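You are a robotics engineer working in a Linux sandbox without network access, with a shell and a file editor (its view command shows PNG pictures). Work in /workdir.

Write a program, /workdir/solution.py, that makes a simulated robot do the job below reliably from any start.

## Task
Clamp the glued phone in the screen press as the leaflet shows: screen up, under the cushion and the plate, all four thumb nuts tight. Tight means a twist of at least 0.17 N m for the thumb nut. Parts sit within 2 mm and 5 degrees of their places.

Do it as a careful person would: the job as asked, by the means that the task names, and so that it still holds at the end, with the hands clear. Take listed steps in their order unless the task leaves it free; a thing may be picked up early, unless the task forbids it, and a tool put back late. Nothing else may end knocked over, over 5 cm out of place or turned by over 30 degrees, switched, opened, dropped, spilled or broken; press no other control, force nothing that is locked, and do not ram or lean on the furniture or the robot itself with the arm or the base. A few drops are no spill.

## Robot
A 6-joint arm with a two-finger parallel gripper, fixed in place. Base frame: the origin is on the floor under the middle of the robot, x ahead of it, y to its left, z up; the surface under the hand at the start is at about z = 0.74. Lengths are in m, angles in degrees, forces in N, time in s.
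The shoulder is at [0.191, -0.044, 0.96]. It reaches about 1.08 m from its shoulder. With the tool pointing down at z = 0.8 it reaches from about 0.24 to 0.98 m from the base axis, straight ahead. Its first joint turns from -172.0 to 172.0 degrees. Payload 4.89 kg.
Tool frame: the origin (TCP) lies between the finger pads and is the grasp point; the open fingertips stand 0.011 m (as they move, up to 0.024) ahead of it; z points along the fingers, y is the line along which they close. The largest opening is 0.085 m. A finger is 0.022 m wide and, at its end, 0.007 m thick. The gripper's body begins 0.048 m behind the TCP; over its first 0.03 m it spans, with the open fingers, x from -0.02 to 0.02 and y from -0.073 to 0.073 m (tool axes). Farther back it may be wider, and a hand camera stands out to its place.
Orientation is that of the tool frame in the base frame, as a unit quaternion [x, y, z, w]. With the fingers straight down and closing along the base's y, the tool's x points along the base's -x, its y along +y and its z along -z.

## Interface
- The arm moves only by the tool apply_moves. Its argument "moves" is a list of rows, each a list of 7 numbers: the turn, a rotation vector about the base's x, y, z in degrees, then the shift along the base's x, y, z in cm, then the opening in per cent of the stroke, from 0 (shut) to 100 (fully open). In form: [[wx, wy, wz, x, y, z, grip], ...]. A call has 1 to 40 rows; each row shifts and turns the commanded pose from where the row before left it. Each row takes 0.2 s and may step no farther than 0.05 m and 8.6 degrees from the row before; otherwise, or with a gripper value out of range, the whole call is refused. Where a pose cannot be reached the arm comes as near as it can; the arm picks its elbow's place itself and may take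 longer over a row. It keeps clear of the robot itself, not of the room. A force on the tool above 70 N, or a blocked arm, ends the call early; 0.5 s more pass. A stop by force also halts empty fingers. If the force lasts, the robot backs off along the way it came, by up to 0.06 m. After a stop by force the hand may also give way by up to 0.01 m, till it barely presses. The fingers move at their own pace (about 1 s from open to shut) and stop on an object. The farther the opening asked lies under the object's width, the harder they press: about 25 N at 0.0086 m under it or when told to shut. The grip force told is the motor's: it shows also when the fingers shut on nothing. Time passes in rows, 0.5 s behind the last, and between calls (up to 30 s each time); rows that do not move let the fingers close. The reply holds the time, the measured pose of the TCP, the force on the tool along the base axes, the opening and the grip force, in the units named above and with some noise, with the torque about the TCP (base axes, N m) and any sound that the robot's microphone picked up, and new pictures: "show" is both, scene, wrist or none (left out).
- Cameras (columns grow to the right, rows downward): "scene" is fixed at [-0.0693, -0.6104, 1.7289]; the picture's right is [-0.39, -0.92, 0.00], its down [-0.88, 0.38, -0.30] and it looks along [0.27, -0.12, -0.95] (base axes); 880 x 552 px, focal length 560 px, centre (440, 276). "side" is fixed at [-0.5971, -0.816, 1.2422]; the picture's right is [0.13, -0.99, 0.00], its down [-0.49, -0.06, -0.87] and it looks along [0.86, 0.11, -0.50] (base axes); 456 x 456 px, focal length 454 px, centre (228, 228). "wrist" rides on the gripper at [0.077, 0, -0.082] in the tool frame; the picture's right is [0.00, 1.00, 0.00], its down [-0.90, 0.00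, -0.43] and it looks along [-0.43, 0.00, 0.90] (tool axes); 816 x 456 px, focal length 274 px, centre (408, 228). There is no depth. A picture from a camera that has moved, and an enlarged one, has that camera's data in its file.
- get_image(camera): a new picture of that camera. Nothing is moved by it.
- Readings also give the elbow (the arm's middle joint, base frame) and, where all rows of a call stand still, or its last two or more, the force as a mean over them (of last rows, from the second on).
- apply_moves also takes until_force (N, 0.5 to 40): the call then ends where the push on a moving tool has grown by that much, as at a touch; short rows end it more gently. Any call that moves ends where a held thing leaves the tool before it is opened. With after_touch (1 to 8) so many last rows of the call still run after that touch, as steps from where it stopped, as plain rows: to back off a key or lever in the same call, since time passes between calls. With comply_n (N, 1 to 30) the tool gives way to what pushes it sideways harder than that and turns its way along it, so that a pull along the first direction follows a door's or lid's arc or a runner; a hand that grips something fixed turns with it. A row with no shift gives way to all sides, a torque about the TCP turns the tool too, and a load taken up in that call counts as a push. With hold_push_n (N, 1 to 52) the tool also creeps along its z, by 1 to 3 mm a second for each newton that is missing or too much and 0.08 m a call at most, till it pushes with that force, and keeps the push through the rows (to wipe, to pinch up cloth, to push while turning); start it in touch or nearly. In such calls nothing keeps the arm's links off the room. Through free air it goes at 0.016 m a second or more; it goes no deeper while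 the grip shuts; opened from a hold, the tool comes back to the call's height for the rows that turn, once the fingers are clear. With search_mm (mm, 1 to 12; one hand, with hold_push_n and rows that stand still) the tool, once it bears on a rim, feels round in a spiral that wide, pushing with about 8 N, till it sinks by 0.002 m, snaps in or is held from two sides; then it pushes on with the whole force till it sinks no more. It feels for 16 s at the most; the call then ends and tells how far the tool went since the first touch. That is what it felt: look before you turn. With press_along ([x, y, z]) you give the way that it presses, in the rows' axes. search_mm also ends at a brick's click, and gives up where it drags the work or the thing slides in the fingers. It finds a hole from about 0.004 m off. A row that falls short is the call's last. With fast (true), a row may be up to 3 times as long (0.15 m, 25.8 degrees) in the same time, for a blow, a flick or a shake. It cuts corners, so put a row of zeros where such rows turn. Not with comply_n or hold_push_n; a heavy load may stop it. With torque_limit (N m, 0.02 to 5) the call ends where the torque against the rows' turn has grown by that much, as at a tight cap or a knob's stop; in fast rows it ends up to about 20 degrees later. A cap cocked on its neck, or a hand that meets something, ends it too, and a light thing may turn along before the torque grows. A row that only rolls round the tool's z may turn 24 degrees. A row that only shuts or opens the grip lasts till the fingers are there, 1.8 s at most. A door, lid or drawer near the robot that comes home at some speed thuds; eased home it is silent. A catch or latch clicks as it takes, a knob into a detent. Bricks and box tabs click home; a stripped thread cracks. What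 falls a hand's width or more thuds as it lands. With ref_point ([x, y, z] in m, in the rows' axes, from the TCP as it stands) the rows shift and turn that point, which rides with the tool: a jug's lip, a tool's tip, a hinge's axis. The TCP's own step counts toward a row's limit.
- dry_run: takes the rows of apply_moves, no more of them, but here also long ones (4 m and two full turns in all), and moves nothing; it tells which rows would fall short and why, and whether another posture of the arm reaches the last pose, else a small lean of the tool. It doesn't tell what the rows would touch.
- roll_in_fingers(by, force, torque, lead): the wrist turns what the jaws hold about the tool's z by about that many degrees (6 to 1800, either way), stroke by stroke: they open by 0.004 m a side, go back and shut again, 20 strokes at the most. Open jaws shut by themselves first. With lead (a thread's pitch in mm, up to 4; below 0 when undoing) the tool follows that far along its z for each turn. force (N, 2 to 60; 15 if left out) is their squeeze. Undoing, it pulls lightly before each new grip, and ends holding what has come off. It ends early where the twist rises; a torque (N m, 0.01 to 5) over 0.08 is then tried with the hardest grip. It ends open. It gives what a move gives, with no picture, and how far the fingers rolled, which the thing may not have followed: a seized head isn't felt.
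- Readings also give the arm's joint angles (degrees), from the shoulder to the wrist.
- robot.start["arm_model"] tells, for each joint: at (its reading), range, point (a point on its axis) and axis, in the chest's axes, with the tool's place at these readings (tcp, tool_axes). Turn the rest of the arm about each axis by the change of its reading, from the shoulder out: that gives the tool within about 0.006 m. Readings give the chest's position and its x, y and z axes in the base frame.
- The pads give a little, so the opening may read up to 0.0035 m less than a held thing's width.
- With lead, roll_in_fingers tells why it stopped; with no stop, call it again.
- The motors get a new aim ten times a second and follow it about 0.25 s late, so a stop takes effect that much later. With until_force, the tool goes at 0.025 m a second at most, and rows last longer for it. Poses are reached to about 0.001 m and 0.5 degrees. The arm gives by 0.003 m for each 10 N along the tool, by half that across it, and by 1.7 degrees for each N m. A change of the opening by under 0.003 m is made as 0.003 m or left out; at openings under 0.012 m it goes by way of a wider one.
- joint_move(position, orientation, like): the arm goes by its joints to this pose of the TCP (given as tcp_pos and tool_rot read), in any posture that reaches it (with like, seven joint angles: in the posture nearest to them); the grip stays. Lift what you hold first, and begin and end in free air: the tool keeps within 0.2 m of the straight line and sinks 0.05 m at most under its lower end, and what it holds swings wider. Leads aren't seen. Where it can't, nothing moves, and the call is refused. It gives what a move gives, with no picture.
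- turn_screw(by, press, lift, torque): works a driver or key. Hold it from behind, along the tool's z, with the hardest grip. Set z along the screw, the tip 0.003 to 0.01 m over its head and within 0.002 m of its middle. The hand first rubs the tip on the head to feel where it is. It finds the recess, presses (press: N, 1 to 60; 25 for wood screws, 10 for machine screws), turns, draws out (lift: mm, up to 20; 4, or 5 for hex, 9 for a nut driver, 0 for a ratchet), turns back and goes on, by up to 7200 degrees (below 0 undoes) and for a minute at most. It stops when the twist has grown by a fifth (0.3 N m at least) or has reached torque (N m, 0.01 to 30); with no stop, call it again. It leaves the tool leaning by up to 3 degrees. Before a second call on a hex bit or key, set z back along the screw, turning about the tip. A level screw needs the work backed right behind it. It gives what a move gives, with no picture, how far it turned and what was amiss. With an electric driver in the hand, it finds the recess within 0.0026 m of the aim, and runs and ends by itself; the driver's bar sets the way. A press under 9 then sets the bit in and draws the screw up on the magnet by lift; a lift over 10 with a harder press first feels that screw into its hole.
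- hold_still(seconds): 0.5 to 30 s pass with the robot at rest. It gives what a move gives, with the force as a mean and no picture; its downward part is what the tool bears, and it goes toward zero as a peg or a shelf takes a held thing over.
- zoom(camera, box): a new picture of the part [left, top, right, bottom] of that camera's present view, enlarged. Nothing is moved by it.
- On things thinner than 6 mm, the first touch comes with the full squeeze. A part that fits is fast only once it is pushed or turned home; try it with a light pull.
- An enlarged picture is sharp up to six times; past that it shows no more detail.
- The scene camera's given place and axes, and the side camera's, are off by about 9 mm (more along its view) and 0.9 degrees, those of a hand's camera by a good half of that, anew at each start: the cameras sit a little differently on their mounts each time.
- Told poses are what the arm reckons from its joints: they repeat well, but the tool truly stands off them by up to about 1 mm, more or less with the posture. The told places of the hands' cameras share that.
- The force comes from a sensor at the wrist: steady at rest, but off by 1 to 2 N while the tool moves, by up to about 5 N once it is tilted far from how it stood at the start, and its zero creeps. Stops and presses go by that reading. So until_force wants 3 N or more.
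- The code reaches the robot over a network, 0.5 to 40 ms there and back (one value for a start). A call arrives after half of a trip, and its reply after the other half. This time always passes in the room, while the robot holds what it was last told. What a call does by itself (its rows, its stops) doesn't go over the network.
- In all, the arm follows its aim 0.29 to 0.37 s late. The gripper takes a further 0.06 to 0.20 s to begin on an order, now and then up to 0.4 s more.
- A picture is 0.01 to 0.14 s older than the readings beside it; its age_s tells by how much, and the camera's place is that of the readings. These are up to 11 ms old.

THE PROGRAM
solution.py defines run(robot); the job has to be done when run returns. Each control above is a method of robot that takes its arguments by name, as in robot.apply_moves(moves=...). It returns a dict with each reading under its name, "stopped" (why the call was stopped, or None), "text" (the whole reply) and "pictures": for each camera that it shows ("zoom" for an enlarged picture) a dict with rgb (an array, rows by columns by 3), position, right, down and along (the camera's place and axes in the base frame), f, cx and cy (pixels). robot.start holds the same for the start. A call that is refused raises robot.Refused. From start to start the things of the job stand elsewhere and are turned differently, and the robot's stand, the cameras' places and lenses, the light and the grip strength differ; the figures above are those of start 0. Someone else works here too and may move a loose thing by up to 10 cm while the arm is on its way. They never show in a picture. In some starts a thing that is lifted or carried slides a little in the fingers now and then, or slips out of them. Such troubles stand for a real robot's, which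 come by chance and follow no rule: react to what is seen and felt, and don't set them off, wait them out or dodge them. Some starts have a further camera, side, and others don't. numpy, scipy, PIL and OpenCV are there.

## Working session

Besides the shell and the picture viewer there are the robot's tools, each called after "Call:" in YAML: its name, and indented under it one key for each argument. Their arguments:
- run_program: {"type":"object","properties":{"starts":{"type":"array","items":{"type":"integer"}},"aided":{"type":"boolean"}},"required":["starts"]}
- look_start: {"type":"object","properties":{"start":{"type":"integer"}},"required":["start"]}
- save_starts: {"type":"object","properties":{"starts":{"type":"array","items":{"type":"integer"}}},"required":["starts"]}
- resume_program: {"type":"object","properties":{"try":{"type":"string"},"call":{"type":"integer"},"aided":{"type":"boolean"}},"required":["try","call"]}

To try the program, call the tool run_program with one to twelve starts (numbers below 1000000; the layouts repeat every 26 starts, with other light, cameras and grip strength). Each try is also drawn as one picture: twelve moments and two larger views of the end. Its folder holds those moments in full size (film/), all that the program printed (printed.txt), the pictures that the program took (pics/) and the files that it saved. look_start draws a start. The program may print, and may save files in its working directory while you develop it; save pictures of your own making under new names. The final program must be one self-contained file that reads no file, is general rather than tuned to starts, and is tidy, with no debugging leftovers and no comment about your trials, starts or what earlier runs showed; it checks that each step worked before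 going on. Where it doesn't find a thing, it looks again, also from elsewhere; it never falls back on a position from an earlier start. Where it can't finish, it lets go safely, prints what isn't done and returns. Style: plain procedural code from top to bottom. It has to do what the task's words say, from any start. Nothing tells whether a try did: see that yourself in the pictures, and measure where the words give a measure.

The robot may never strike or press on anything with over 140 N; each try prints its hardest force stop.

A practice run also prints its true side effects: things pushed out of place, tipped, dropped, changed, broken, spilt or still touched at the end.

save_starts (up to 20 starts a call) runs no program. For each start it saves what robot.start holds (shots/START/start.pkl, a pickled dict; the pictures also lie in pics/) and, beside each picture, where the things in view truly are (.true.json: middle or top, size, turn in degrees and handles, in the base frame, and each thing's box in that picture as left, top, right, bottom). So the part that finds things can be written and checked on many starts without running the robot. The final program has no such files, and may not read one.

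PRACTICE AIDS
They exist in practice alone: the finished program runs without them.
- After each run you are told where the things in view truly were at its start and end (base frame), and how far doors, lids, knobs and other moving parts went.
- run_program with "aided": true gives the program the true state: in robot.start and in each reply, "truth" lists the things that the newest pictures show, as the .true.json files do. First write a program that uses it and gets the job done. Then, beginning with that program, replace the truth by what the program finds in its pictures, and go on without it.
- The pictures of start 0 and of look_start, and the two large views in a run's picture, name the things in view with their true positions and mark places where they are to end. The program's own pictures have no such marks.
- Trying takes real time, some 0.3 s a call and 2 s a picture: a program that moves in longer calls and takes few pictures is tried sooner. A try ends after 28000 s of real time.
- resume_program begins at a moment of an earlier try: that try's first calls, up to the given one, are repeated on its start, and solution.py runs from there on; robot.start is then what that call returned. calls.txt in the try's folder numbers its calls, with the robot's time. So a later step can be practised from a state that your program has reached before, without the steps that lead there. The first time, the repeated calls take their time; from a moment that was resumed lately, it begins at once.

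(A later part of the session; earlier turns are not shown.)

```bash
cd /workdir && cat src/p2.py
```

```text
# ------------------------------------------------------------------- pictures

def picture_from(data):
    axes = np.stack([data["right"], data["down"], data["along"]], 1).astype(float)
    return {"rgb": data["rgb"].astype(np.float32), "size": np.array(data["rgb"].shape[1::-1]),
            "f": data["f"], "centre": np.array([data["cx"], data["cy"]]),
            "pose": (np.array(data["position"], float), Rotation.from_matrix(axes).as_matrix())}


def scene_picture():
    picture = picture_from(state["robot"].get_image(camera="scene")["pictures"]["scene"])
    picture["pose"] = shifted(picture["pose"], state["scene_error"])
    picture["arm"] = arm_for(tool_pose())[3]
    return picture


def camera_at(tool):
    """The hand camera as it truly stands with the tool at this pose."""
    return dict(state["lens"], tool=tool, opening=state["reading"]["gripper_width"],
                pose=nudged(compose(tool, state["mount"]), state["mount_error"]))


def wrist_picture(points=None):
    """A picture from the hand, enlarged so that it just holds the points if any are given."""
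    if points is None:
        data = state["robot"].get_image(camera="wrist")["pictures"]["wrist"]
    else:
        size = state["lens"]["size"]
        pixels = np.clip(project(camera_at(tool_pose()), np.array(points))[0], 0, size)
        half = size * np.clip(np.max((np.ptp(pixels, axis=0) + 30) / size), 1 / 5, 1) / 2
        middle = np.clip((pixels.min(0) + pixels.max(0)) / 2, half, size - half)
        box = [int(round(value)) for value in (*(middle - half), *(middle + half))]
        data = state["robot"].zoom(camera="wrist", box=box)["pictures"]["zoom"]
    picture = picture_from(data)
    camera = camera_at(compose(picture["pose"], invert(state["mount"])))
    return dict(picture, tool=camera["tool"], opening=camera["opening"], pose=camera["pose"])


def project(picture, points):
    """Pixel places and depths of points."""
    local = (points - picture["pose"][0]) @ picture["pose"][1]
    depth = np.maximum(local[..., 2], 1e-3)
    return picture["centre"] + picture["f"] * local[..., :2] / depth[..., None], depth


def in_view(picture, points):
    """Which points lie in the picture and are not hidden by the robot or by what it holds."""
    pixels, _ = project(picture, points)
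    seen = np.all((pixels > 3) & (pixels < picture["size"] - 3), -1)
    eye = picture["pose"][0]
    rays = points - eye
    for centre, radius in picture.get("arm", []):
        seen &= np.linalg.norm(np.cross(rays, centre - eye), axis=-1) > \
            (radius + 0.025) * np.linalg.norm(rays, axis=-1)
    if "tool" in picture:
        position, axes = picture["tool"]
        start, way = (eye - position) @ axes, rays @ axes
        gap, tip = picture["opening"] / 2, finger_length(picture["opening"])
        for x in (0.011, 0.0, -0.011):
            share = (x - start[0]) / np.minimum(way[..., 0], -1e-6)
            y, z = np.abs(start[1] + share * way[..., 1]), start[2] + share * way[..., 2]
            outer = gap + np.interp(z, [-0.04, -0.015, 0.008, tip], [0.075, 0.035, 0.016, 0.010])
            finger = (z < tip + 0.002) & (y > gap - 0.0005) & (y < outer)
            seen &= (share > 1) | ~(finger | (z < -0.036))
    if "held" in picture:
        kind, (position, axes) = picture["held"]
        start, way = (eye - position) @ axes, rays @ axes
        for z in (0.0, 0.01):
            spot = start[:2] + way[..., :2] * ((z - start[2]) / way[..., 2:])
            seen &= np.any(np.abs(spot) > np.array(SIZE[kind][:2]) + 0.002, -1)
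    return seen


# ----------------------------------------------------- finding parts by colour

def ramp(value, zero, one):
    return np.clip((value - zero) / (one - zero), 0, 1).astype(np.float32)


def colour_layers(picture):
    """How well each pixel fits each material. Colours are taken relative to the green bench."""
    if "layers" not in picture:
        level = np.log(cv2.GaussianBlur(picture["rgb"], (0, 0), 1.0) + 12)
        red, blue, light = level[..., 0] - level[..., 1], level[..., 2] - level[..., 1], level[..., 1]
        bench = (red + blue < -0.2) & (red < -0.05) & (blue < -0.06) & (blue > -0.4) & (light > np.log(50))
        if not bench.any():
            bench[:] = True
        red, blue, light = (part - np.median(part[bench]) for part in (red, blue, light))

        def near(r, b, full, none):
            return ramp(np.hypot(red - r, blue - b), none, full)

        grey = ramp(red + blue, 0.14, 0.22) * near(0.17, 0.21, 0.25, 0.35)
        white = near(0.2, 0.16, 0.09, 0.13) * ramp(light, -0.25, -0.1)
        picture["layers"] = {
            "bench": near(0.0, -0.005, 0.06, 0.10) * ramp(light, -1.3, -1.0),
            "glass": np.maximum(near(0.03, 0.125, 0.06, 0.10) * ramp(light, -0.7, -0.5), 0.8 * white),
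            "white": white,
            "dark": grey * ramp(light, -0.15, -0.35),
            "blue": near(-0.54, 0.52, 0.3, 0.45),
            "orange": near(0.68, -0.72, 0.22, 0.32),
            "brass": near(0.37, -0.62, 0.22, 0.32),
            "tinted": ramp(red - blue, 0.04, 0.10) * ramp(red, 0.12, 0.2)}
    return picture["layers"]


def top_view(picture, middle, half, cell, height):
    """Grid points on a level plane, which of them are seen, and a function that maps a layer on them."""
    steps = np.arange(-half, half + cell / 2, cell)
    x, y = np.meshgrid(middle[0] + steps, middle[1] + steps)
    points = np.stack([x, y, np.full_like(x, state["bench"] + height)], -1)
    pixels = np.clip(project(picture, points)[0] - 0.5, -9, 9999).astype(np.float32)
    eye = picture["pose"][0]
    seen = in_view(picture, points) & (np.hypot(x - eye[0], y - eye[1]) < 1.5 * (eye[2] - points[..., 2]))
    return points, seen, lambda layer: cv2.remap(layer, pixels, None, cv2.INTER_LINEAR) * seen


def pattern_for(kind, layers):
    """A part's look from above: the height to view it at, and bands (layer, inner, outer half size)."""
    def around(own):
        return np.maximum(layers["bench"], 0.62 * (1 - np.maximum(own, layers["white"])))

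    if kind == "nut":
        return 0.011, [(layers["brass"], (0.003, 0.003), (0.0115, 0.0115)),
                       (around(np.maximum(layers["brass"], layers["orange"])), (0.017, 0.017), (0.026, 0.026))]
    if kind == "plate":
        return 0.02, [(layers["dark"], (0, 0), (0.028, 0.009)),
                      (np.maximum(layers["glass"], 0.6 * (1 - layers["dark"])), (0.033, 0.014), (0.07, 0.042))]
    if kind == "base":
        core = layers[("blue", "dark", "orange", "tinted")[min(len(state["done"]), 3)]]
        return 0.02, [(np.minimum(1.2 * core, 1), (0, 0), (0.066, 0.028)),
                      (1 - layers["bench"], (0.074, 0.036), (0.088, 0.054)),
                      (around(layers["dark"]), (0.096, 0.062), (0.11, 0.076))]
    own = layers["dark" if kind == "phone" else "orange"]
    return 0.007, [(own, (0, 0), (0.067, 0.0285)), (around(own), (0.071, 0.033), (0.082, 0.044))]


def sightings(picture, kind, middle, half):
    """Places near middle where the picture shows such a part, as (score, pose), the best first."""
    cell = 0.002 if half < 0.3 else 0.003
    height, bands = pattern_for(kind, colour_layers(picture))
    points, seen, mapped = top_view(picture, middle, half + SIZE[kind][0], cell, height)
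    views = [mapped(layer) for layer, _, _ in bands]
    reach = int(np.hypot(*bands[-1][2]) / cell) + 1
    x, y = np.meshgrid(*[np.arange(-reach, reach + 1) * cell] * 2)
    best, best_yaw = np.zeros(seen.shape, np.float32), np.zeros(seen.shape)
    for yaw in [0] if kind == "nut" else range(0, 180, 5):
        c, s, _ = direction(yaw)
        u, v = (np.hypot(x, y),) * 2 if kind == "nut" else (np.abs(c * x + s * y), np.abs(c * y - s * x))
        score = 1.0
        for view, (_, inner, outer) in zip(views, bands):
            band = (u < outer[0]) & (v < outer[1]) & ((u >= inner[0]) | (v >= inner[1]))
            kernel = (band / band.sum()).astype(np.float32)
            mean, share = (cv2.filter2D(image, -1, kernel, borderType=cv2.BORDER_CONSTANT)
                           for image in (view, seen.astype(np.float32)))
            score = score * mean / np.maximum(share, 0.75)
        best_yaw[score > best] = yaw
        best = np.maximum(best, score)
    found = []
    while best.max() > 0.42 and len(found) < 12:
        peak = np.unravel_index(best.argmax(), best.shape)
        if on_open_bench(points[peak]):
            found.append((best[peak], lying(points[peak], best_yaw[peak])))
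        best[apart(points.transpose(2, 0, 1), points[peak]) < 1.5 * SIZE[kind][0]] = 0
    return found


def on_open_bench(point):
    """Within the bench's outline and not where a leaflet's drawings appear."""
    for foot, along, length, facing in state["boards"]:
        behind, offset = (foot - point) @ facing, (point - foot) @ along
        if behind > 0.005 and -0.3 * behind < offset < length + 0.3 * behind:
            return False
    return cv2.pointPolygonTest(state["outline"], (float(point[0]), float(point[1])), False) > 0


def scene_middle(picture):
    eye, axes = picture["pose"]
    return eye + axes[:, 2] * (state["bench"] - eye[2]) / axes[2, 2]


def longest_run(points, cell):
    """The longest unbroken straight run among the points: their indices in order, and its direction."""
    run, way = [], None
    for angle in range(180):
        along, across = points @ direction(angle), points @ direction(angle + 90)
        counts, levels = np.histogram(across, np.arange(across.min(), across.max() + 3 * cell, cell))
        line = np.flatnonzero(np.abs(across - levels[np.argmax(counts[1:] + counts[:-1]) + 1]) < 1.3 * cell)
        line = line[np.argsort(along[line])]
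        piece = max(np.split(line, np.flatnonzero(np.diff(along[line]) > 0.06) + 1), key=len)
        if len(piece) > len(run):
            run, way = piece, direction(angle)
    return run, way


def survey_bench(picture):
    """Notes the bench's outline and the foot lines of the leaflet boards that face the work."""
    cell, middle, layers = 0.004, scene_middle(picture), colour_layers(picture)
    points, seen, mapped = top_view(picture, middle, 0.8, cell, 0.0)
    bench = cv2.morphologyEx((mapped(layers["bench"]) > 0.5).astype(np.uint8), cv2.MORPH_OPEN, np.ones((5, 5)))
    _, labels, stats, _ = cv2.connectedComponentsWithStats(bench)
    bench = (stats[labels, cv2.CC_STAT_AREA] * cell ** 2 > 0.02) & (bench > 0)
    if not bench.any():
        raise Mishap("the scene camera doesn't show the bench")
    state["outline"] = cv2.convexHull(points[bench][:, :2].astype(np.float32))
    white = cv2.morphologyEx((mapped(layers["white"]) > 0.5).astype(np.uint8), cv2.MORPH_CLOSE, np.ones((5, 5)))
    border = (white > cv2.erode(white, np.ones((3, 3)))) & (cv2.dilate(bench.astype(np.uint8), np.ones((9, 9))) > 0)
    left, boards = points[border], []
    while len(left) > 25:
        run, along = longest_run(left, cell)
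        if len(run) < 22:
            break
        foot, facing = left[run[0]], np.cross(UP, along)
        length = (left[run[-1]] - foot) @ along
        foot = foot + facing * np.mean((left[run] - foot) @ facing)
        u, v = np.meshgrid(np.linspace(0.1, 0.9, 20) * length, np.linspace(0.01, 0.16, 16))

        def behind(image, way):
            cells = (foot + u[..., None] * along - v[..., None] * way - points[0, 0]) / cell
            return map_coordinates(image.astype(float), [cells[..., 1], cells[..., 0]], order=0).sum()

        if behind(bench, facing) > behind(bench, -facing):
            facing = -facing
        in_line = not boards or (facing @ boards[0][3] > 0.85 and (foot - boards[0][0]) @ boards[0][3] < 0.17)
        if in_line and behind(white, facing) > 0.3 * behind(seen, facing):
            boards.append((foot - 0.01 * along, along, length + 0.02, facing))
        left = np.delete(left, run, 0)
    state["boards"] = boards


def note_clutter(picture):
    """Updates the map of what covers the bench."""
    _, seen, mapped = top_view(picture, state["middle"], 0.7, 0.005, 0.0)
    state["clutter"][seen] = mapped(1 - colour_layers(picture)["bench"])[seen]


def clutter_at(points):
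    cells = (np.asarray(points)[..., :2] - state["middle"][:2] + 0.7) / 0.005
    return ramp(map_coordinates(state["clutter"], [cells[..., 1], cells[..., 0]], order=1, cval=1.0), 0.4, 0.8)


# ------------------------------------------------------ fitting parts by edges

# Weights on red, green and blue, and on their logarithms, whose differences shadows don't change.
DARK, GREY, BLACK = (0, -1, 0, 0, 0, 0), (0, 0, 0, 1, -2, 1), (0, -0.3, 0, 0.5, -1.2, 0.5)
BLUE, NOT_BLUE = (-0.7, 0, 0.7, 0, 0, 0), (0.3, -0.3, -0.7, 0, 0, 0)
ORANGE, BRASS = (0.7, -0.35, -0.35, 0, 0, 0), (0.7, 0, -0.7, 0, 0, 0)
GLASS, STEEL = (0, -0.5, 1.3, 0, 0, 0), (1, 0, -0.3, 0, 0, 0)


def rim(half_x, half_y, radius, low, top, colour, keep=None, gap=0.003):
    """Samples round a rounded block, one a row: x, y, outward normal, low and top height, and
    the colour weights that fall on leaving the block. A low of nan leaves out the near side."""
    rows = []
    for quarter in range(4):
        out, along = direction(90 * quarter)[:2], direction(90 * quarter + 90)[:2]
        depth, length = (half_x, half_y) if quarter % 2 == 0 else (half_y, half_x)
        for offset in np.arange(-(length - radius) + gap / 2, length - radius, gap):
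            rows.append([*(depth * out + offset * along), *out])
        count = int(np.pi / 2 * radius / gap)
        for angle in (np.arange(count) + 0.5) * 90 / max(count, 1):
            normal = direction(90 * quarter + angle)[:2]
            rows.append([*((depth - radius) * out + (length - radius) * along + radius * normal), *normal])
    return np.array([[*row, low, top, *colour] for row in rows if keep is None or keep(*row[:2])])


SLAB = rim(0.0897, 0.0557, 0.006, 0.0113, 0.0131, GREY)
HANDLE = rim(0.0279, 0.0089, 0.004, 0.008, 0.0313, DARK, gap=0.002)
EDGES = {
    "base": np.vstack([SLAB, rim(0.0741, 0.0351, 0.002, 0.016, 0.017, BLUE,
                                 keep=lambda x, y: abs(x) < 0.04 or abs(y) < 0.007)]),
    "phone": rim(0.0677, 0.029, 0.006, 0.001, 0.0095, BLACK),
    "cushion": rim(0.0678, 0.0293, 0.006, 0.0005, 0.0088, ORANGE),
    "plate": np.vstack([HANDLE, rim(0.0859, 0.0557, 0.001, np.nan, 0.008, GLASS, gap=0.004)]),
    "nut": np.vstack([rim(0.00315, 0.00315, 0.00315, 0.015, 0.015, BLUE, gap=0.0008),
                      rim(0.01183, 0.01183, 0.01183, np.nan, 0.0147, BRASS, gap=0.0015)])}
STUD = rim(0.003, 0.003, 0.003, STUD_TOP - 0.002, STUD_TOP - 0.002, STEEL, gap=0.0008)
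# The parts as they show in the press, and the press as it shows with 0 to 3 parts in it.
SEATED = dict(EDGES, phone=rim(0.0677, 0.029, 0.006, 0.001, 0.0095, NOT_BLUE))
PRESS = [EDGES["base"], SLAB, SLAB, EDGES["plate"] + SEAT["plate"] * np.isin(range(12), (4, 5))]

# How far a fit may stray along and about the part's axes (metres and radians).
ON_BENCH = np.array([0.02, 0.02, 1e-5, 1e-5, 1e-5, 0.2])
ANYWHERE = np.array([0.02, 0.02, 0.02, 0.15, 0.15, 0.2])
IN_HAND = np.array([0.006, 0.001, 0.002, 0.01, 0.1, 0.02])
NEAR_SEAT = np.array([0.005, 0.005, 0.003, 0.02, 0.02, 0.1])
ON_STUD = np.array([0.01, 0.01, 0.0003, 1e-5, 1e-5, 1e-5])


def mark_edges(picture, edges, pose, reach):
    """Looks across each visible edge sample, up to reach, for the step in colour.
    Gives the samples (part's axes), the pixels found, the way across and which were found."""
    eye = compose(invert(pose), picture["pose"])[0]
    near_side = np.sum((eye[:2] - edges[:, :2]) * edges[:, 2:4], 1) > 0
    samples = np.column_stack([edges[:, :2], np.where(near_side, edges[:, 4], edges[:, 5])])
    use = np.isfinite(samples[:, 2])
    use[use] = in_view(picture, pose[0] + samples[use] @ pose[1].T)
    edges, samples = edges[use], samples[use]
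    if len(samples) < 6:
        return samples, samples[:, :2], samples[:, :2], np.zeros(len(samples), bool)
    points = pose[0] + samples @ pose[1].T
    pixels, depth = project(picture, points)
    along = project(picture, points + 1e-4 * (edges[:, [3, 2]] * [-1, 1]) @ pose[1][:, :2].T)[0] - pixels
    along /= np.linalg.norm(along, axis=1, keepdims=True)
    across = along[:, ::-1] * [-1, 1]
    span = np.maximum(reach * picture["f"] / depth, 1.5)
    steps = np.arange(-np.ceil(span.max()) - 4, np.ceil(span.max()) + 4.1, 0.5)
    grid = pixels[:, None, None] + steps[None, :, None, None] * across[:, None, None] + \
        np.arange(-3, 4)[None, None, :, None] * along[:, None, None]
    colours = cv2.remap(picture["rgb"], (grid.reshape(len(grid), -1, 2) - 0.5).astype(np.float32), None,
                        cv2.INTER_LINEAR, borderMode=cv2.BORDER_REPLICATE)
    colours = colours.reshape(*grid.shape[:3], 3).mean(2)
    profile = np.einsum("nsc,nc->ns", np.dstack([colours, 100 * np.log(colours + 12)]), edges[:, 6:])
    fall = -2 * gaussian_filter1d(profile, 2.0, axis=1, order=1)
    peaks = (fall >= np.roll(fall, 1, 1)) & (fall > np.roll(fall, -1, 1)) & (np.abs(steps) <= span[:, None])
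    rating = np.where(peaks & (fall > 1.8), np.sqrt(np.abs(fall)) * (1 - 0.5 * (steps / span[:, None]) ** 2), 0)
    rows, best = np.arange(len(rating)), np.clip(rating.argmax(1), 1, len(steps) - 2)
    before, top, after = (fall[rows, best + k] for k in (-1, 0, 1))
    offset = steps[best] + 0.25 * np.clip((after - before) / np.maximum(2 * top - before - after, 1e-6), -1, 1)
    return samples, pixels + offset[:, None] * across, across, rating.max(1) > 0


def edge_misfit(picture, pose, marks):
    """How far, in metres, each edge that was found lies from where the pose puts it."""
    samples, pixels, across, found = marks
    expected, depth = project(picture, pose[0] + samples[found] @ pose[1].T)
    return np.sum((expected - pixels[found]) * across[found], 1) * depth / picture["f"]


def solve(misfit, values, slack, scale, trust=30):
    """Robust least squares. The values keep near zero within slack; the misfits count as trust readings."""
    for _ in range(5):
        errors = misfit(values)
        slopes = np.stack([(misfit(values + 1e-6 * unit) - errors) / 1e-6 for unit in np.eye(len(values))], 1)
        weights = trust / max(len(errors), 1) / 0.0003 ** 2 / (1 + (errors / scale) ** 2) ** 2
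        values = values - np.linalg.solve(slopes.T * weights @ slopes + np.diag(slack ** -2),
                                          slopes.T * weights @ errors + values / slack ** 2)
    return values


def fit(picture, edges, guess, slack, reach):
    """Fits the edges to the picture from a guess that is right to within reach.
    Gives the pose and the share of the visible edge samples that agree with it."""
    change = np.zeros(6)
    while True:
        marks = mark_edges(picture, edges, nudged(guess, change), reach)
        if marks[3].sum() < 6:
            return guess, 0.0
        change = solve(lambda values: edge_misfit(picture, nudged(guess, values), marks), change, slack, reach / 2)
        if reach < 0.001:
            break
        reach *= 0.6
    pose = nudged(guess, change)
    grain = np.linalg.norm(pose[0] - picture["pose"][0]) / picture["f"]
    return pose, np.sum(np.abs(edge_misfit(picture, pose, marks)) < 0.0003 + 0.4 * grain) / len(marks[3])
```

```bash
cd /workdir && cat src/p3.py
```

```text
# --------------------------------------------------------------------- motion

STILL = [np.zeros(6)] * 2


def send(rows, **options):
    """Runs rows of a turn and a shift. Gives why the arm stopped early, if it did."""
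    grip = float(np.clip(100 * state["opening"] / STROKE, 0, 100))
    for first in range(0, len(rows), 40):
        moves = [[*map(float, row[:3]), *map(float, 100 * row[3:]), grip] for row in rows[first:first + 40]]
        state["reading"] = state["robot"].apply_moves(moves=moves, **options)
        if state["held"] and not holds(state["held"][0]):
            kind, state["held"] = state["held"][0], None
            state["seen"][kind].insert(0, lying(tool_pose()[0], yaw_of(tool_pose())))
            raise Mishap(f"the {kind} slipped out of the fingers")
        if state["reading"]["stopped"]:
            break
    return state["reading"]["stopped"]


def holds(kind):
    return state["reading"]["gripper_width"] > GRIP_WIDTH[kind] - 0.006


def set_opening(opening):
    state["opening"] = opening
    send(STILL[:1])


def rows_through(poses):
    poses = [tool_pose(), *poses]
    return [np.r_[rotation_between(a[1], b[1]), b[0] - a[0]] for a, b in zip(poses, poses[1:])]


def route(end, pace, bulge=np.zeros(3)):
    """Poses from here to the end, a row apart. The heading turns the way that the last joint allows."""
    start = tool_pose()
    leans = [tipping(-UP, pose[1][:, 2]) for pose in (start, end)]
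    headings = [bearing(turned(-lean) @ pose[1][:, 0]) for lean, pose in zip(leans, (start, end))]
    swing, roll = arm_for(end)[:2]
    turn = headings[1] - headings[0]
    turn += 360 * round((wrap(swing - joints()[0]) - (roll - joints()[6]) - turn) / 360)
    length = np.linalg.norm(end[0] - start[0]) + np.pi * np.linalg.norm(bulge)
    count = int(max(length / pace, (abs(turn) + np.linalg.norm(leans[1] - leans[0])) / 8)) + 1
    return [(start[0] + share * (end[0] - start[0]) + np.sin(np.pi * share) * bulge,
             turned(leans[0] + share * (leans[1] - leans[0])) @ tool_axes(headings[0] + share * turn))
            for share in np.arange(1, count + 1) / count]


def go(end):
    """Moves through free air to a pose, round the boards if need be, and comes to rest there."""
    pace = 0.03 if state["held"] else 0.045
    room = min(0.015, clearance(tool_pose()), clearance(end)) - 0.003
    for bulge in (0.0, 0.04, 0.08, 0.13, 0.2):
        poses = route(end, pace, bulge * inward((end[0] + tool_pose()[0]) / 2))
        if min(map(clearance, poses)) > room:
            break
    for _ in range(3):
        stopped = send(rows_through(poses) + STILL)
        if stopped:
            raise Mishap(f"the arm was stopped: {stopped}")
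        here = tool_pose()
        if np.linalg.norm(here[0] - end[0]) < 0.002 and np.linalg.norm(rotation_between(here[1], end[1])) < 2:
            return
        poses = route(end, pace)
    raise Mishap("the arm doesn't reach a pose")


def rise():
    if height_of(tool_pose()) < TRAVEL - 0.004:
        send(rows_through(route(above(tool_pose()), 0.015 if state["held"] else 0.03)))


def travel(end):
    rise()
    go(end)


def feel_towards(end, step, force=4.0):
    """Moves slowly to a pose. Tells whether the hand met something on the way."""
    return bool(send(rows_through(route(end, step)), until_force=force))


def swing_to(swing):
    """Draws the hand in, high over the bench, and turns the first joint to this angle."""
    if height_of(tool_pose()) < 0.19:
        travel(drawn_in(at_height(tool_pose()[0], 0.2), np.clip(joints()[6], -ROLL_LIMIT, ROLL_LIMIT)))
    stations = [[joints()[0], *TUCKED, joints()[6]]]
    if joints()[1] < -45:
        # An arm that is bent over backwards has room to unfold only when it points ahead.
        stations = [[0.0, *joints()[1:]], [0.0, *TUCKED, 0.0]]
    for end in [*stations, [max(swing, -85.0), *TUCKED, 0.0]]:
        start = joints()
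        count = int(np.max(np.abs(end - start)[:6]) / 35) + 1
        for angles in np.linspace(start, end, count + 1)[1:]:
            position, axes = pose_at(angles)
            state["reading"] = state["robot"].joint_move(
                position=position.tolist(), orientation=Rotation.from_matrix(axes).as_quat().tolist(),
                like=angles.tolist())


# -------------------------------------------------------------------- looking

def edges_of(kind):
    return PRESS[len(state["done"])] if kind == "base" else EDGES[kind]


def measure(picture, kind, guess, reach):
    """The pose of a part that lies near the guess, level if that fits, or None."""
    pose, share = fit(picture, edges_of(kind), guess, ON_BENCH, reach)
    if share < 0.7:
        free, free_share = fit(picture, edges_of(kind), pose, ANYWHERE, reach)
        if free_share > share + 0.15 and (tilt_of(free) > 4 or abs(height_of(free)) > 0.0035):
            pose, share = free, free_share
    return pose if share > 0.5 else None


def spot(picture, kind, near, half=0.14):
    """The pose of the part of this kind that a picture from the hand shows nearest to a place, or None."""
    found = sightings(picture, kind, near, half)
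    for _, guess in sorted(found, key=lambda item: 2 * apart(item[1][0], near) - item[0])[:4]:
        pose = measure(picture, kind, guess, 0.004 if kind == "nut" else 0.009)
        if pose and not (kind == "nut" and on_stud(pose)):
            return pose
    return None


def on_stud(pose):
    return any(apart(pose[0], stud_place(index)) < 0.004 for index in range(4))


def view_of(kind, pose):
    """A workable tool pose over the part, or as near as can be, from which the hand camera sees it."""
    points = np.array(corners(kind, pose))
    for back in np.arange(0, 0.4, 0.02):
        point = at_height(pose[0] + back * inward(pose[0]), TRAVEL + back / 3)
        turns = (0, 180) if back == 0 and kind != "nut" else range(0, 360, 30)
        views = [view for view in ((point, tool_axes(yaw_of(pose) + turn)) for turn in turns) if workable(view)]
        if views:
            return min(views, key=lambda view: effort(view) - 2 * in_view(camera_at(view), points).mean())
    raise Mishap(f"the {kind} is out of reach")


def scan_scene(picture, kinds):
    note_clutter(picture)
    for kind in kinds:
        found = sightings(picture, kind, state["middle"], 0.5)
        state["seen"][kind] = [pose for score, pose in found if score > 0.7 * found[0][0]][:6]


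def places_to_look(kind):
    """Where the part was seen last, then where the scene camera shows it as the arm
    moves aside, then where the hand camera shows it from high over the bench."""
    aside = [bearing(state["middle"] - state["hub"]) - 18 + turn for turn in (45, -45)]
    for swing in [None, joints()[0], *aside]:
        if swing in aside:
            if not clear_of_wall(pose_at([swing, *TUCKED, 0.0])):
                continue
            swing_to(swing)
        if swing is not None:
            scan_scene(scene_picture(), [kind])
        while state["seen"][kind]:
            yield state["seen"][kind].pop(0)
    for angle in range(0, 360, 72):
        travel(drawn_in(at_height(state["middle"] + 0.2 * direction(angle), 0.2), 0.0))
        for _, pose in sightings(wrist_picture(), kind, tool_pose()[0], 0.29)[:2]:
            yield pose


def clear_of_wall(pose):
    """The wall runs behind the boards."""
    return all((centre - foot) @ facing > radius - 0.15
               for foot, _, _, facing in state["boards"][:1] for centre, radius in arm_for(pose)[3])


def find(kind):
    """Brings the empty hand over such a part and gives the part's pose."""
    tried = []
    for guess in places_to_look(kind):
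        if any(apart(guess[0], place) < 0.04 for place in tried):
            continue
        tried.append(guess[0])
        rise()
        state["opening"] = STROKE
        go(view_of(kind, guess))
        picture = wrist_picture()
        note_clutter(picture)
        pose = spot(picture, kind, guess[0])
        if pose:
            state["seen"][kind] = [other for other in state["seen"][kind] if apart(other[0], pose[0]) > 0.022]
            state["seen"][kind].insert(0, pose)
            return pose
    raise Mishap(f"the {kind} can't be found")


def note_base(pose):
    """Keeps the press's pose, with its studs numbered as before."""
    yaw = yaw_of(pose)
    if state["base"] and abs(wrap(yaw - yaw_of(state["base"]))) > 90:
        yaw += 180
    state["base"] = lying(pose[0], yaw)
    state["seen"]["base"] = [state["base"]]


def look_at_press():
    """Measures the press from above with the empty hand, wherever it now stands. Gives the picture."""
    for _ in range(3):
        rise()
        state["opening"] = STROKE
        go(view_of("base", state["base"]))
        picture = wrist_picture(corners("base", state["base"]))
        pose, share = fit(picture, edges_of("base"), state["base"], ON_BENCH, 0.006)
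        if share > 0.5:
            note_base(pose)
            return picture
        note_base(find("base"))
    raise Mishap("the press can't be measured")


def calibrate():
    """Finds how the hand camera truly sits, the bench's height and the press's pose, from
    four views of the press and a light touch on its pad."""
    first_guess = state["seen"]["base"][:1]
    note_base(find("base"))
    views = []
    for roll, offset, height in ((0, (0, 0), 0.14), (120, (-0.02, 0.05), 0.1),
                                 (-30, (-0.02, -0.05), 0.1), (-120, (0, 0), 0.1)):
        middle = with_roll(at_height(state["base"][0], height), roll)
        travel(drawn_in(middle[0] + middle[1][:, :2] @ offset, roll))
        picture = wrist_picture(corners("base", state["base"]))
        pose, share = fit(picture, EDGES["base"], state["base"], ANYWHERE, 0.012)
        if share < 0.4:
            raise Mishap("the press isn't where it was seen")
        views.append((picture, mark_edges(picture, EDGES["base"], pose, 0.001)))
    solve_mount(views)
    for guess in first_guess:
        if apart(guess[0], state["base"][0]) < 0.03:
            state["scene_error"] = state["scene_error"] + state["base"][0] - guess[0]
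    touch = drawn_in(at_height(state["base"][0], TRAVEL), joints()[6])
    if apart(touch[0], state["base"][0]) < 0.015:
        state["opening"] = 0.0
        go(touch)
        pad = SEAT["phone"] + finger_length(0.0)
        go((at_height(touch[0], pad + 0.04), touch[1]))
        if feel_towards((at_height(touch[0], pad + 0.008), touch[1]), 0.003) or \
                not feel_towards((at_height(touch[0], pad - 0.008), touch[1]), 0.001):
            raise Mishap("the press's pad isn't at the height where it was seen")
        send(STILL)
        state["bench"] = tool_pose()[0][2] - pad + 0.0003 * state["reading"]["contact_force"][2]
        solve_mount(views)


def solve_mount(views):
    """Fits the camera's seat and the press's pose to all the views at once."""
    base = lying(state["base"][0], yaw_of(state["base"]))

    def base_for(values):
        return nudged(base, np.r_[values[6:8], 0, 0, 0, values[8]])

    def misfits(values):
        return [edge_misfit(dict(picture, pose=nudged(compose(picture["tool"], state["mount"]), values[:6])),
                            base_for(values), marks) for picture, marks in views]

    values = np.zeros(9)
    for scale in (0.01, 0.002, 0.0006):
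        values = solve(lambda trial: np.concatenate(misfits(trial)), values,
                       np.array([0.004] * 3 + [0.009] * 3 + [0.02, 0.02, 0.1]), scale, trust=120)
    if max(np.median(np.abs(errors)) for errors in misfits(values)) > 0.0007:
        raise Mishap("the views of the press don't agree")
    state["mount_error"] = values[:6]
    note_base(base_for(values))
```

```bash
cd /workdir && cat src/p4.py
```

```text
# ------------------------------------------------------------------- handling

def footprint(kind, pose, margin):
    """Points 5 mm apart that cover the part and a margin round it."""
    x, y = np.meshgrid(*[np.arange(-half - margin, half + margin + 0.001, 0.005) for half in SIZE[kind][:2]])
    return pose[0] + np.stack([x.ravel(), y.ravel()], 1) @ pose[1][:, :2].T


def others_at(points, kind, pose):
    """How much of these points things other than the part itself cover, in square centimetres."""
    outside = np.any(np.abs((points - pose[0]) @ pose[1][:, :2]) > np.array(SIZE[kind][:2]) + 0.007, 1)
    return 0.25 * np.sum(clutter_at(points) * outside)


def grip_pose(kind, pose, turn, lean=0.0, along=0.0):
    """The tool pose that holds a part, with the tool's x axis turned so far from the part's."""
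    axes = pose[1] @ tool_axes(turn, lean)
    tip_height = GRIP_HEIGHT[kind] + 0.011 * np.sin(np.radians(lean))
    reach = finger_length(GRIP_WIDTH[kind]) - (0.011 - tip_height) / np.cos(np.radians(lean))
    return pose[0] + pose[1] @ [along, 0, 0.011] - reach * axes[:, 2], axes


def grips_for(kind, pose, lean=0):
    """The workable ways to grip a part, each as turn, lean and shift along it."""
    if kind == "nut":
        ways = [(turn, lean, 0.0) for turn in range(0, 360, 15)]
    else:
        ways = [(turn, 0.0, along) for turn in (0, 180) for along in (0.0, 0.012, -0.012)[:1 if kind == "plate" else 3]]
    return [way for way in ways if approachable(grip_pose(kind, pose, *way))]


def grip_cost(kind, pose, way):
    tool = grip_pose(kind, pose, *way)
    x, y = np.meshgrid(np.arange(-0.015, 0.016, 0.005), GRIP_WIDTH[kind] / 2 + np.arange(0.005, 0.021, 0.005))
    fingers = np.vstack([tool[0] + np.outer(x, tool[1][:, 0]) + side * np.outer(y, tool[1][:, 1]) for side in (-1, 1)])
    return effort(tool) + 2 * others_at(fingers, kind, pose) + 60 * abs(way[2])


def pick(kind, pose, ways):
    """Takes hold of a part in the best of these ways and lifts it."""
    way = min(ways, key=lambda option: grip_cost(kind, pose, option))
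    rise()
    state["opening"] = GRIP_WIDTH[kind] + (0.022 if kind == "plate" else 0.014)
    go(above(grip_pose(kind, pose, *way)))
    clear = UP * (SIZE[kind][2] - GRIP_HEIGHT[kind] + 0.012)
    for _ in range(3):
        go(shifted(grip_pose(kind, pose, *way), clear))
        seen = measure(wrist_picture(corners(kind, pose)), kind, pose, 0.004)
        if not seen:
            raise Mishap(f"the {kind} is no longer where it was seen")
        moved = apart(seen[0], pose[0])
        pose = (seen[0], pose[1]) if kind == "nut" else seen
        if moved < 0.002:
            break
    tool = grip_pose(kind, pose, *way)
    if np.linalg.norm(tool[0] + clear - tool_pose()[0]) > 0.0015:
        go(shifted(tool, clear))
    if feel_towards(tool, 0.002) and tool_pose()[0][2] > tool[0][2] + 0.002:
        raise Mishap(f"the fingers met something beside the {kind}")
    set_opening(0.0)
    if abs(state["reading"]["gripper_width"] - GRIP_WIDTH[kind]) > 0.004:
        raise Mishap(f"the fingers didn't close on the {kind}")
    state["seen"][kind] = [other for other in state["seen"][kind] if apart(other[0], pose[0]) > 0.022]
    position = compose(invert(tool_pose()), pose)[0]
    state["held"] = kind, (position * [1, 0, 1], turned([0, -way[1], 0]) @ tool_axes(0))
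    rise()


def held_pose():
    return compose(tool_pose(), state["held"][1])


def carrying(pose):
    """The tool pose that puts the held part at a pose."""
    return compose(pose, invert(state["held"][1]))


def check_held(picture):
    """Measures how the part now sits in the fingers."""
    kind, grip = state["held"]
    guess, edges = compose(picture["tool"], grip), EDGES[kind].copy()
    if kind == "cushion":
        edges[:, 1] *= (picture["opening"] - 0.0006) / (2 * SIZE[kind][1])    # it is squashed
    pose, share = fit(picture, edges, guess, IN_HAND, 0.004)
    if share < 0.6:
        tries = [fit(picture, edges, nudged(guess, np.array([x, 0, z, 0, tip, 0])), 2 * IN_HAND, 0.005)
                 for x in (0, -0.007, 0.007) for z in (0, -0.004) for tip in (0, -0.2, 0.2)]
        pose, share = max(tries + [(pose, share)], key=lambda result: result[1])
    if share < 0.4:
        raise Mishap(f"the {kind} doesn't sit well in the fingers")
    state["held"] = kind, compose(invert(picture["tool"]), pose)


def let_go():
    kind, state["held"] = state["held"][0], None
    set_opening(GRIP_WIDTH[kind] + (0.02 if kind == "plate" else 0.012))


def put_down():
    """Sets the held part on a free place of the bench, well within reach."""
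    kind, here = state["held"][0], held_pose()
    rise()
    places = [lying(here[0] + distance * direction(angle), yaw_of(here) + turn) for turn in (0, 40, -40)
              for distance in np.arange(0, 0.33, 0.04) for angle in range(0, 360, 20)]
    places.sort(key=lambda place: 0.25 * clutter_at(footprint(kind, place, 0.025)).sum() +
                10 * apart(place[0], here[0]) + 0.02 * abs(wrap(yaw_of(place) - yaw_of(here))))
    for place in places:
        if approachable(carrying(place)) and grips_for(kind, shifted(place, -0.03 * inward(place[0]))):
            break
    else:
        raise Mishap(f"there is no place to put the {kind} down")
    tool = carrying(place)
    go(above(tool))
    if not feel_towards(shifted(tool, 0.008 * UP), 0.004):
        feel_towards(shifted(tool, -0.004 * UP), 0.001, 3.0)
    let_go()
    state["seen"][kind].insert(0, place)
    rise()


def best_slide(kind, pose, good):
    """The shortest and least cluttered shift that brings a part to a good pose, with some to spare."""
    options, points = [], footprint(kind, pose, 0.01)
    for angle in range(-90, 91, 15):
        way = direction(bearing(inward(pose[0])) + angle)
        length = next((length for length in np.arange(0.01, 0.26, 0.02) if good(shifted(pose, length * way))), None)
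        if length is not None and good(shifted(pose, (length + 0.025) * way)):
            length += 0.025
            met = sum(others_at(points + gone * way, kind, pose) for gone in np.linspace(0, length, 6)[1:])
            options.append((met + 30 * length, length * way))
    if not options:
        raise Mishap(f"the {kind} can't be brought within reach")
    return min(options, key=lambda option: option[0])[1]


def drag_nearer(kind, pose):
    """Slides a flat part that is too far to grip: the shut fingers bear lightly on its top."""
    shift = best_slide(kind, pose, lambda place: grips_for(kind, place))
    top = pose[0] + SIZE[kind][2] * UP
    for lean in range(10, 51, 5):
        tools = [(top - axes @ [-0.007, 0, finger_length(0.0)], axes)
                 for axes in (tool_axes(heading, lean) for heading in range(0, 360, 10))]
        tools = [tool for tool in tools if approachable(tool) and approachable(shifted(tool, shift))]
        if tools:
            break
    else:
        raise Mishap(f"the {kind} is out of reach")
    tool = min(tools, key=lambda option: effort(option) + 20 * arm_for(option)[2])
    rise()
    state["opening"] = STROKE
    go(above(tool))
    seen = measure(wrist_picture(corners(kind, pose)), kind, pose, 0.008)
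    if not seen:
        raise Mishap(f"the {kind} is no longer where it was seen")
    tool = shifted(tool, (seen[0] - pose[0]) * [1, 1, 0])
    set_opening(0.0)
    go(shifted(tool, 0.012 * UP))
    if not feel_towards(shifted(tool, -0.006 * UP), 0.001):
        raise Mishap(f"the fingers didn't meet the {kind}")
    send(rows_through(route(shifted(tool_pose(), shift), 0.005)), hold_push_n=6, press_along=[0, 0, -1])
    state["seen"][kind] = [shifted(pose, shift)]
    rise()


def fetch(kind):
    """Finds a part, brings it nearer if it can't be gripped from straight above, and picks it up."""
    for _ in range(5):
        pose = find(kind)
        if kind == "nut":
            pose = pose[0], np.eye(3)
        ways = grips_for(kind, pose)
        if ways:
            return pick(kind, pose, ways)
        if kind != "nut":
            drag_nearer(kind, pose)
            continue
        ways = next(filter(None, (grips_for(kind, pose, lean) for lean in range(10, 46, 5))), None)
        if not ways:
            break
        pick(kind, pose, ways)
        put_down()
    raise Mishap(f"the {kind} can't be brought within reach")


# ------------------------------------------------------------------ the press

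def press_workable(base):
    """Whether the hand can turn all the way round over each stud."""
    return all(workable(with_roll(compose(base, (np.array([x, y, height]), np.eye(3)))[0], roll))
               for x, y in STUDS for height, roll in ((TRAVEL, -160), (0.07, -80), (0.07, 0), (0.07, 80), (0.07, 160)))


def ready_press():
    """Slides the press, by a stud or by the plate's handle, till all of its studs can be worked on."""
    for _ in range(5):
        base = state["base"]
        if press_workable(base):
            return
        shift = best_slide("base", base, press_workable)
        if "plate" in state["done"]:
            tools = [grip_pose("plate", shifted(base, SEAT["plate"] * UP), turn) for turn in (0, 180)]
        else:
            stud = max((stud_place(index, 0.038 + finger_length(0.0)) for index in range(4)), key=lambda at: at @ shift)
            tools = [(stud, tool_axes(heading)) for heading in range(0, 360, 30)]
        tools = [tool for tool in tools if approachable(tool) and approachable(shifted(tool, shift))]
        if not tools:
            break
        tool = min(tools, key=effort)
        rise()
        state["opening"] = 0.036
        go(above(tool))
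        if feel_towards(tool, 0.003):
            raise Mishap("the fingers met something on the press")
        set_opening(0.0)
        send(rows_through(route(shifted(tool, shift), 0.005)), until_force=35)
        set_opening(0.036)
        note_base(shifted(base, shift))
        look_at_press()
    raise Mishap("the press can't be brought within reach")


def seat_of(kind, turn=0):
    return lying(state["base"][0], yaw_of(state["base"]) + turn, SEAT[kind])


def lower_onto(seat, entry):
    """Lowers the held part into its seat; where it catches on the way in, the hand feels for the way."""
    tool = carrying(seat)
    go(above(tool))
    start = shifted(tool, (entry - height_of(seat) + 0.004) * UP)
    if feel_towards(start, 0.003):
        return False
    feel_towards(shifted(tool, -0.004 * UP), 0.001)
    if tool_pose()[0][2] > tool[0][2] + 0.0015:
        send(STILL * 2, hold_push_n=8, search_mm=4)
    return tool_pose()[0][2] < tool[0][2] + 0.002


def place(kind):
    """Puts the held part in the press. First a picture from beside the press shows both of them."""
    side = 0.16 if kind == "plate" else 0.12
    for _ in range(3):
        options = [(turn, shifted(above(tool), sign * side * tool[1][:, 1]))
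                   for turn, tool in ((turn, carrying(seat_of(kind, turn))) for turn in (0, 180))
                   for sign in (-1, 1) if approachable(tool)]
        options = [option for option in options if workable(option[1])]
        if not options:
            raise Mishap(f"the {kind} can't be brought over the press")
        turn, view = min(options, key=lambda option: effort(option[1]) + apart(option[1][0], tool_pose()[0]))
        travel(view)
        picture = wrist_picture()
        check_held(picture)
        picture["held"] = kind, compose(picture["tool"], state["held"][1])
        base, share = fit(picture, edges_of("base"), state["base"], ON_BENCH, 0.005)
        if share < 0.4 or max(map(apart, corners("base", base), corners("base", state["base"]))) > 0.003:
            raise Mishap("the press has been moved")
        if lower_onto(seat_of(kind, turn), STUD_TOP if kind == "plate" else 0.033):
            return let_go()
    raise Mishap(f"the {kind} doesn't go into the press")


def is_seated(kind):
    """Looks whether the part lies in its place in the press."""
    state["done"].append(kind)
    try:
        picture = look_at_press()
    finally:
        state["done"].pop()
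    seat = seat_of(kind)
    pose, share = fit(picture, SEATED[kind], seat, NEAR_SEAT, 0.004)
    if share > 0.5 and apart(pose[0], seat[0]) < 0.002 and abs(pose[0][2] - seat[0][2]) < 0.003 and \
            np.linalg.norm(rotation_between(pose[1], seat[1])) < 3:
        return True
    state["seen"][kind].insert(0, pose)
    return False


def put_in(kind):
    ready_press()
    fetch(kind)
    place(kind)
    if not is_seated(kind):
        raise Mishap(f"the {kind} doesn't lie right in the press")
    state["done"].append(kind)


# ------------------------------------------------------------------- the nuts

def over_stud(index, height, roll):
    """The tool pose that grips a nut on this stud, with the nut's underside at this height."""
    grip_height = GRIP_HEIGHT["nut"] + finger_length(GRIP_WIDTH["nut"])
    return with_roll(at_height(state["studs"][index], height + grip_height), roll)


def start_nut(index):
    """Puts the held nut on a stud and turns it till the thread has taken."""
    for _ in range(3):
        hover = with_roll(stud_place(index, TRAVEL), -ROLL_LIMIT)
        travel(shifted(hover, -0.07 * hover[1][:, 0]))
        check_held(wrist_picture(corners("nut", held_pose())))
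        guess = lying(stud_place(index), 0.0)
        stud, share = fit(wrist_picture([stud_place(index, STUD_TOP)]), STUD, guess, ON_BENCH, 0.0025)
        if share < 0.5:
            raise Mishap("the press has been moved")
        state["studs"][index] = stud[0]
        if lower_onto(lying(stud[0], yaw_of(hover), NUT_ON_TIP), STUD_TOP):
            break
    else:
        raise Mishap("the nut doesn't go onto its stud")
    here, axis = tool_pose(), held_pose()[0]
    turns = [turned(-UP * angle) for angle in np.arange(8, 2 * ROLL_LIMIT + 1, 8)]
    send(rows_through([compose((axis - turn @ axis, turn), here) for turn in turns]), hold_push_n=4)
    here = tool_pose()
    if not feel_towards(shifted(here, 0.004 * UP), 0.0005, 3.0):
        raise Mishap("the nut's thread didn't take")
    go(here)
    state["heights"][index] = NUT_ON_TIP - PITCH * 2 * ROLL_LIMIT / 360
    let_go()


def roll_rows(angle, step=23.5, lead=0.0):
    """Rows that only roll the tool about its own axis, and follow a thread down it."""
    count = int(abs(angle) / step) + 1
    axis = tool_pose()[1][:, 2]
    return [np.r_[axis, axis * lead / 360] * angle / count] * count


def run_down(index):
    """Spins the nut down its stud, stroke by stroke, till it is just short of the plate."""
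    while state["heights"][index] > SEAT["nut"] + 0.0005:
        height = state["heights"][index]
        send(roll_rows(-ROLL_LIMIT - joints()[6]))
        go(over_stud(index, height, -ROLL_LIMIT))
        set_opening(GRIP_WIDTH["nut"] - 0.005)
        if not holds("nut"):
            raise Mishap("the nut isn't between the fingers")
        start = joints()[6]
        angle = min(ROLL_LIMIT - start, 360 * (height - SEAT["nut"] - 0.0003) / PITCH)
        stopped = send(roll_rows(angle, lead=PITCH), torque_limit=0.1)
        state["heights"][index] = SEAT["nut"] if stopped else height - PITCH * (joints()[6] - start) / 360
        release_nut(index)


def reach_nut(index, roll):
    """Brings the open fingers round the nut on this stud. Tells whether there is one."""
    for again in (False, True):
        if again:
            look_at_press()
        rise()
        state["opening"] = GRIP_WIDTH["nut"] + 0.014
        go(with_roll(stud_place(index, TRAVEL), roll))
        guess = lying(stud_place(index), 0.0, state["heights"][index])
        nut, share = fit(wrist_picture(corners("nut", guess)), EDGES["nut"], guess, ON_STUD, 0.004)
        if share > 0.5:
            state["studs"][index] = nut[0]
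            tool = over_stud(index, state["heights"][index], roll)
            go(shifted(tool, 0.02 * UP))
            if feel_towards(tool, 0.003):
                raise Mishap("the fingers met something beside a nut")
            return True
    return False


def put_nut_on(index):
    if state["heights"][index] is not None and not reach_nut(index, -ROLL_LIMIT):
        state["heights"][index] = None
    if state["heights"][index] is None:
        look_at_press()
        ready_press()
        fetch("nut")
        start_nut(index)
    run_down(index)


def reach_flats(index, roll):
    """Like reach_nut, at about this roll, but with the pads facing flats of the nut's rim, where they hold best."""
    if not reach_nut(index, roll + (state["rolls"][index] - roll + FLAT / 2) % FLAT - FLAT / 2):
        raise Mishap("a nut isn't on its stud")


def release_nut(index):
    state["rolls"][index] = joints()[6]
    set_opening(GRIP_WIDTH["nut"] + 0.01)


def twist(index, torque, angle, step):
    """Turns a nut, by the angle at most, till the twist on it has risen to the torque.
    Gives how far the fingers rolled till then, or infinity if the twist stayed lower."""
    reach_flats(index, np.clip(joints()[6], FLAT / 2 - ROLL_LIMIT, ROLL_LIMIT - FLAT / 2 - angle))
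    unloaded = state["reading"]["torque"][2]
    set_opening(0.0)
    if not holds("nut"):
        raise Mishap("the nut isn't between the fingers")
    start, growth = joints()[6], torque - (state["reading"]["torque"][2] - unloaded)
    stopped = send(roll_rows(angle, step, PITCH), torque_limit=max(growth, 0.05))
    release_nut(index)
    return state["rolls"][index] - start if "torque" in (stopped or "") else np.inf


def snug(index):
    """Turns a nut till it bears on the plate."""
    if all(twist(index, SNUG, 2 * ROLL_LIMIT - FLAT, 12) == np.inf for _ in range(4)):
        raise Mishap("a nut turns without coming to bear")
    state["heights"][index] = SEAT["nut"]


def turn_further(index):
    """Turns a nut on by one flat while the fingertips press the plate down on both sides of it.
    That eases the nut, so it gets tighter than the pads' friction alone could make it."""
    corner = yaw_of(state["base"]) + bearing(np.sign(STUDS[index]))
    roll = arm_for((stud_place(index, TRAVEL), tool_axes(corner + FLAT / 2)))[1]
    reach_flats(index, (roll + 110) % 180 - 110)
    set_opening(GRIP_WIDTH["nut"] + 0.005)
    if not feel_towards(shifted(tool_pose(), -0.008 * UP), 0.001):
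        raise Mishap("the fingertips didn't meet the plate")
    set_opening(0.0)
    send(STILL * 2 + roll_rows(FLAT, 5), hold_push_n=6)
    release_nut(index)


def tighten_nuts():
    """Goes round crosswise, as turning one nut eases the others. The last round measures the twist they hold."""
    for index in range(4):
        attempt(snug, index)
    for index in [*range(4)] * 2:
        attempt(twist, index, TIGHT, 3 * FLAT, 6)
    giving = [*range(4)] * 2
    for _ in range(4):
        for index in giving:
            attempt(turn_further, index)
        turns = [attempt(twist, index, TIGHT, 2.3 * FLAT, 2) for index in range(4)]
        giving = [index for index in range(4) if turns[index] > 8]
        if not giving:
            break
    if max(turns) == np.inf:
        raise Mishap("the twist on a nut stays too low")


# -------------------------------------------------------------------- the job

def make_safe():
    """Puts down what the hand holds, or else opens it a little, and lifts it clear."""
    if state["held"]:
        try:
            put_down()
        except Mishap as trouble:
            print(f"Putting a part down failed: {trouble}.")
    if state["held"]:
        feel_towards(shifted(tool_pose(), -height_of(held_pose()) * UP), 0.002)
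        let_go()
    set_opening(min(STROKE, state["reading"]["gripper_width"] + 0.01))
    rise()


def attempt(step, *arguments):
    """Does a step, and after a mishap does it anew from a fresh look at the press."""
    for tries in range(6):
        try:
            if tries:
                make_safe()
                if step is not calibrate:
                    look_at_press()
            return step(*arguments)
        except (Mishap, state["robot"].Refused) as trouble:
            print(f"Mishap: {trouble}.")
    raise Mishap("it failed six times")


def begin(robot):
    start = robot.start
    chest = np.array(start["chest position"]), Rotation.from_matrix(np.array(start["chest axes"]).T).as_matrix()
    state.clear()
    state.update(robot=robot, reading=start, chest=chest, hub=chest[0] + chest[1] @ start["arm_model"]["point"][0],
                 bench=0.74, opening=STROKE, held=None, base=None, done=[], seen={}, boards=[],
                 studs=[None] * 4, heights=[None] * 4, rolls=[0.0] * 4,
                 clutter=np.ones((281, 281), np.float32), mount_error=np.zeros(6), scene_error=np.zeros(3))
    wrist = picture_from(start["pictures"]["wrist"])
    state["lens"] = {key: wrist[key] for key in ("size", "f", "centre")}
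    state["mount"] = compose(invert(tool_pose()), wrist["pose"])


def survey():
    scene = scene_picture()
    state["middle"] = scene_middle(scene)
    survey_bench(scene)
    scan_scene(scene, SIZE)
    swing_to(bearing(state["middle"] - state["hub"]) - 18)


def run(robot):
    begin(robot)
    left = ["phone", "cushion", "plate", "nuts put on", "nuts tightened"]
    try:
        survey()
        attempt(calibrate)
        for kind in ("phone", "cushion", "plate"):
            attempt(put_in, kind)
            left.pop(0)
        for index in range(4):
            attempt(put_nut_on, index)
        left.pop(0)
        tighten_nuts()
        left.pop(0)
    except (Mishap, robot.Refused) as trouble:
        print(f"Giving up: {trouble}.")
    try:
        make_safe()
        travel(drawn_in(at_height(tool_pose()[0], 0.2), 0.0))
    except (Mishap, robot.Refused) as trouble:
        print(f"The hand couldn't be lifted away: {trouble}.")
    print("Not done: " + ", ".join(left) + "." if left else "The phone is clamped and all four nuts are tight.")
```

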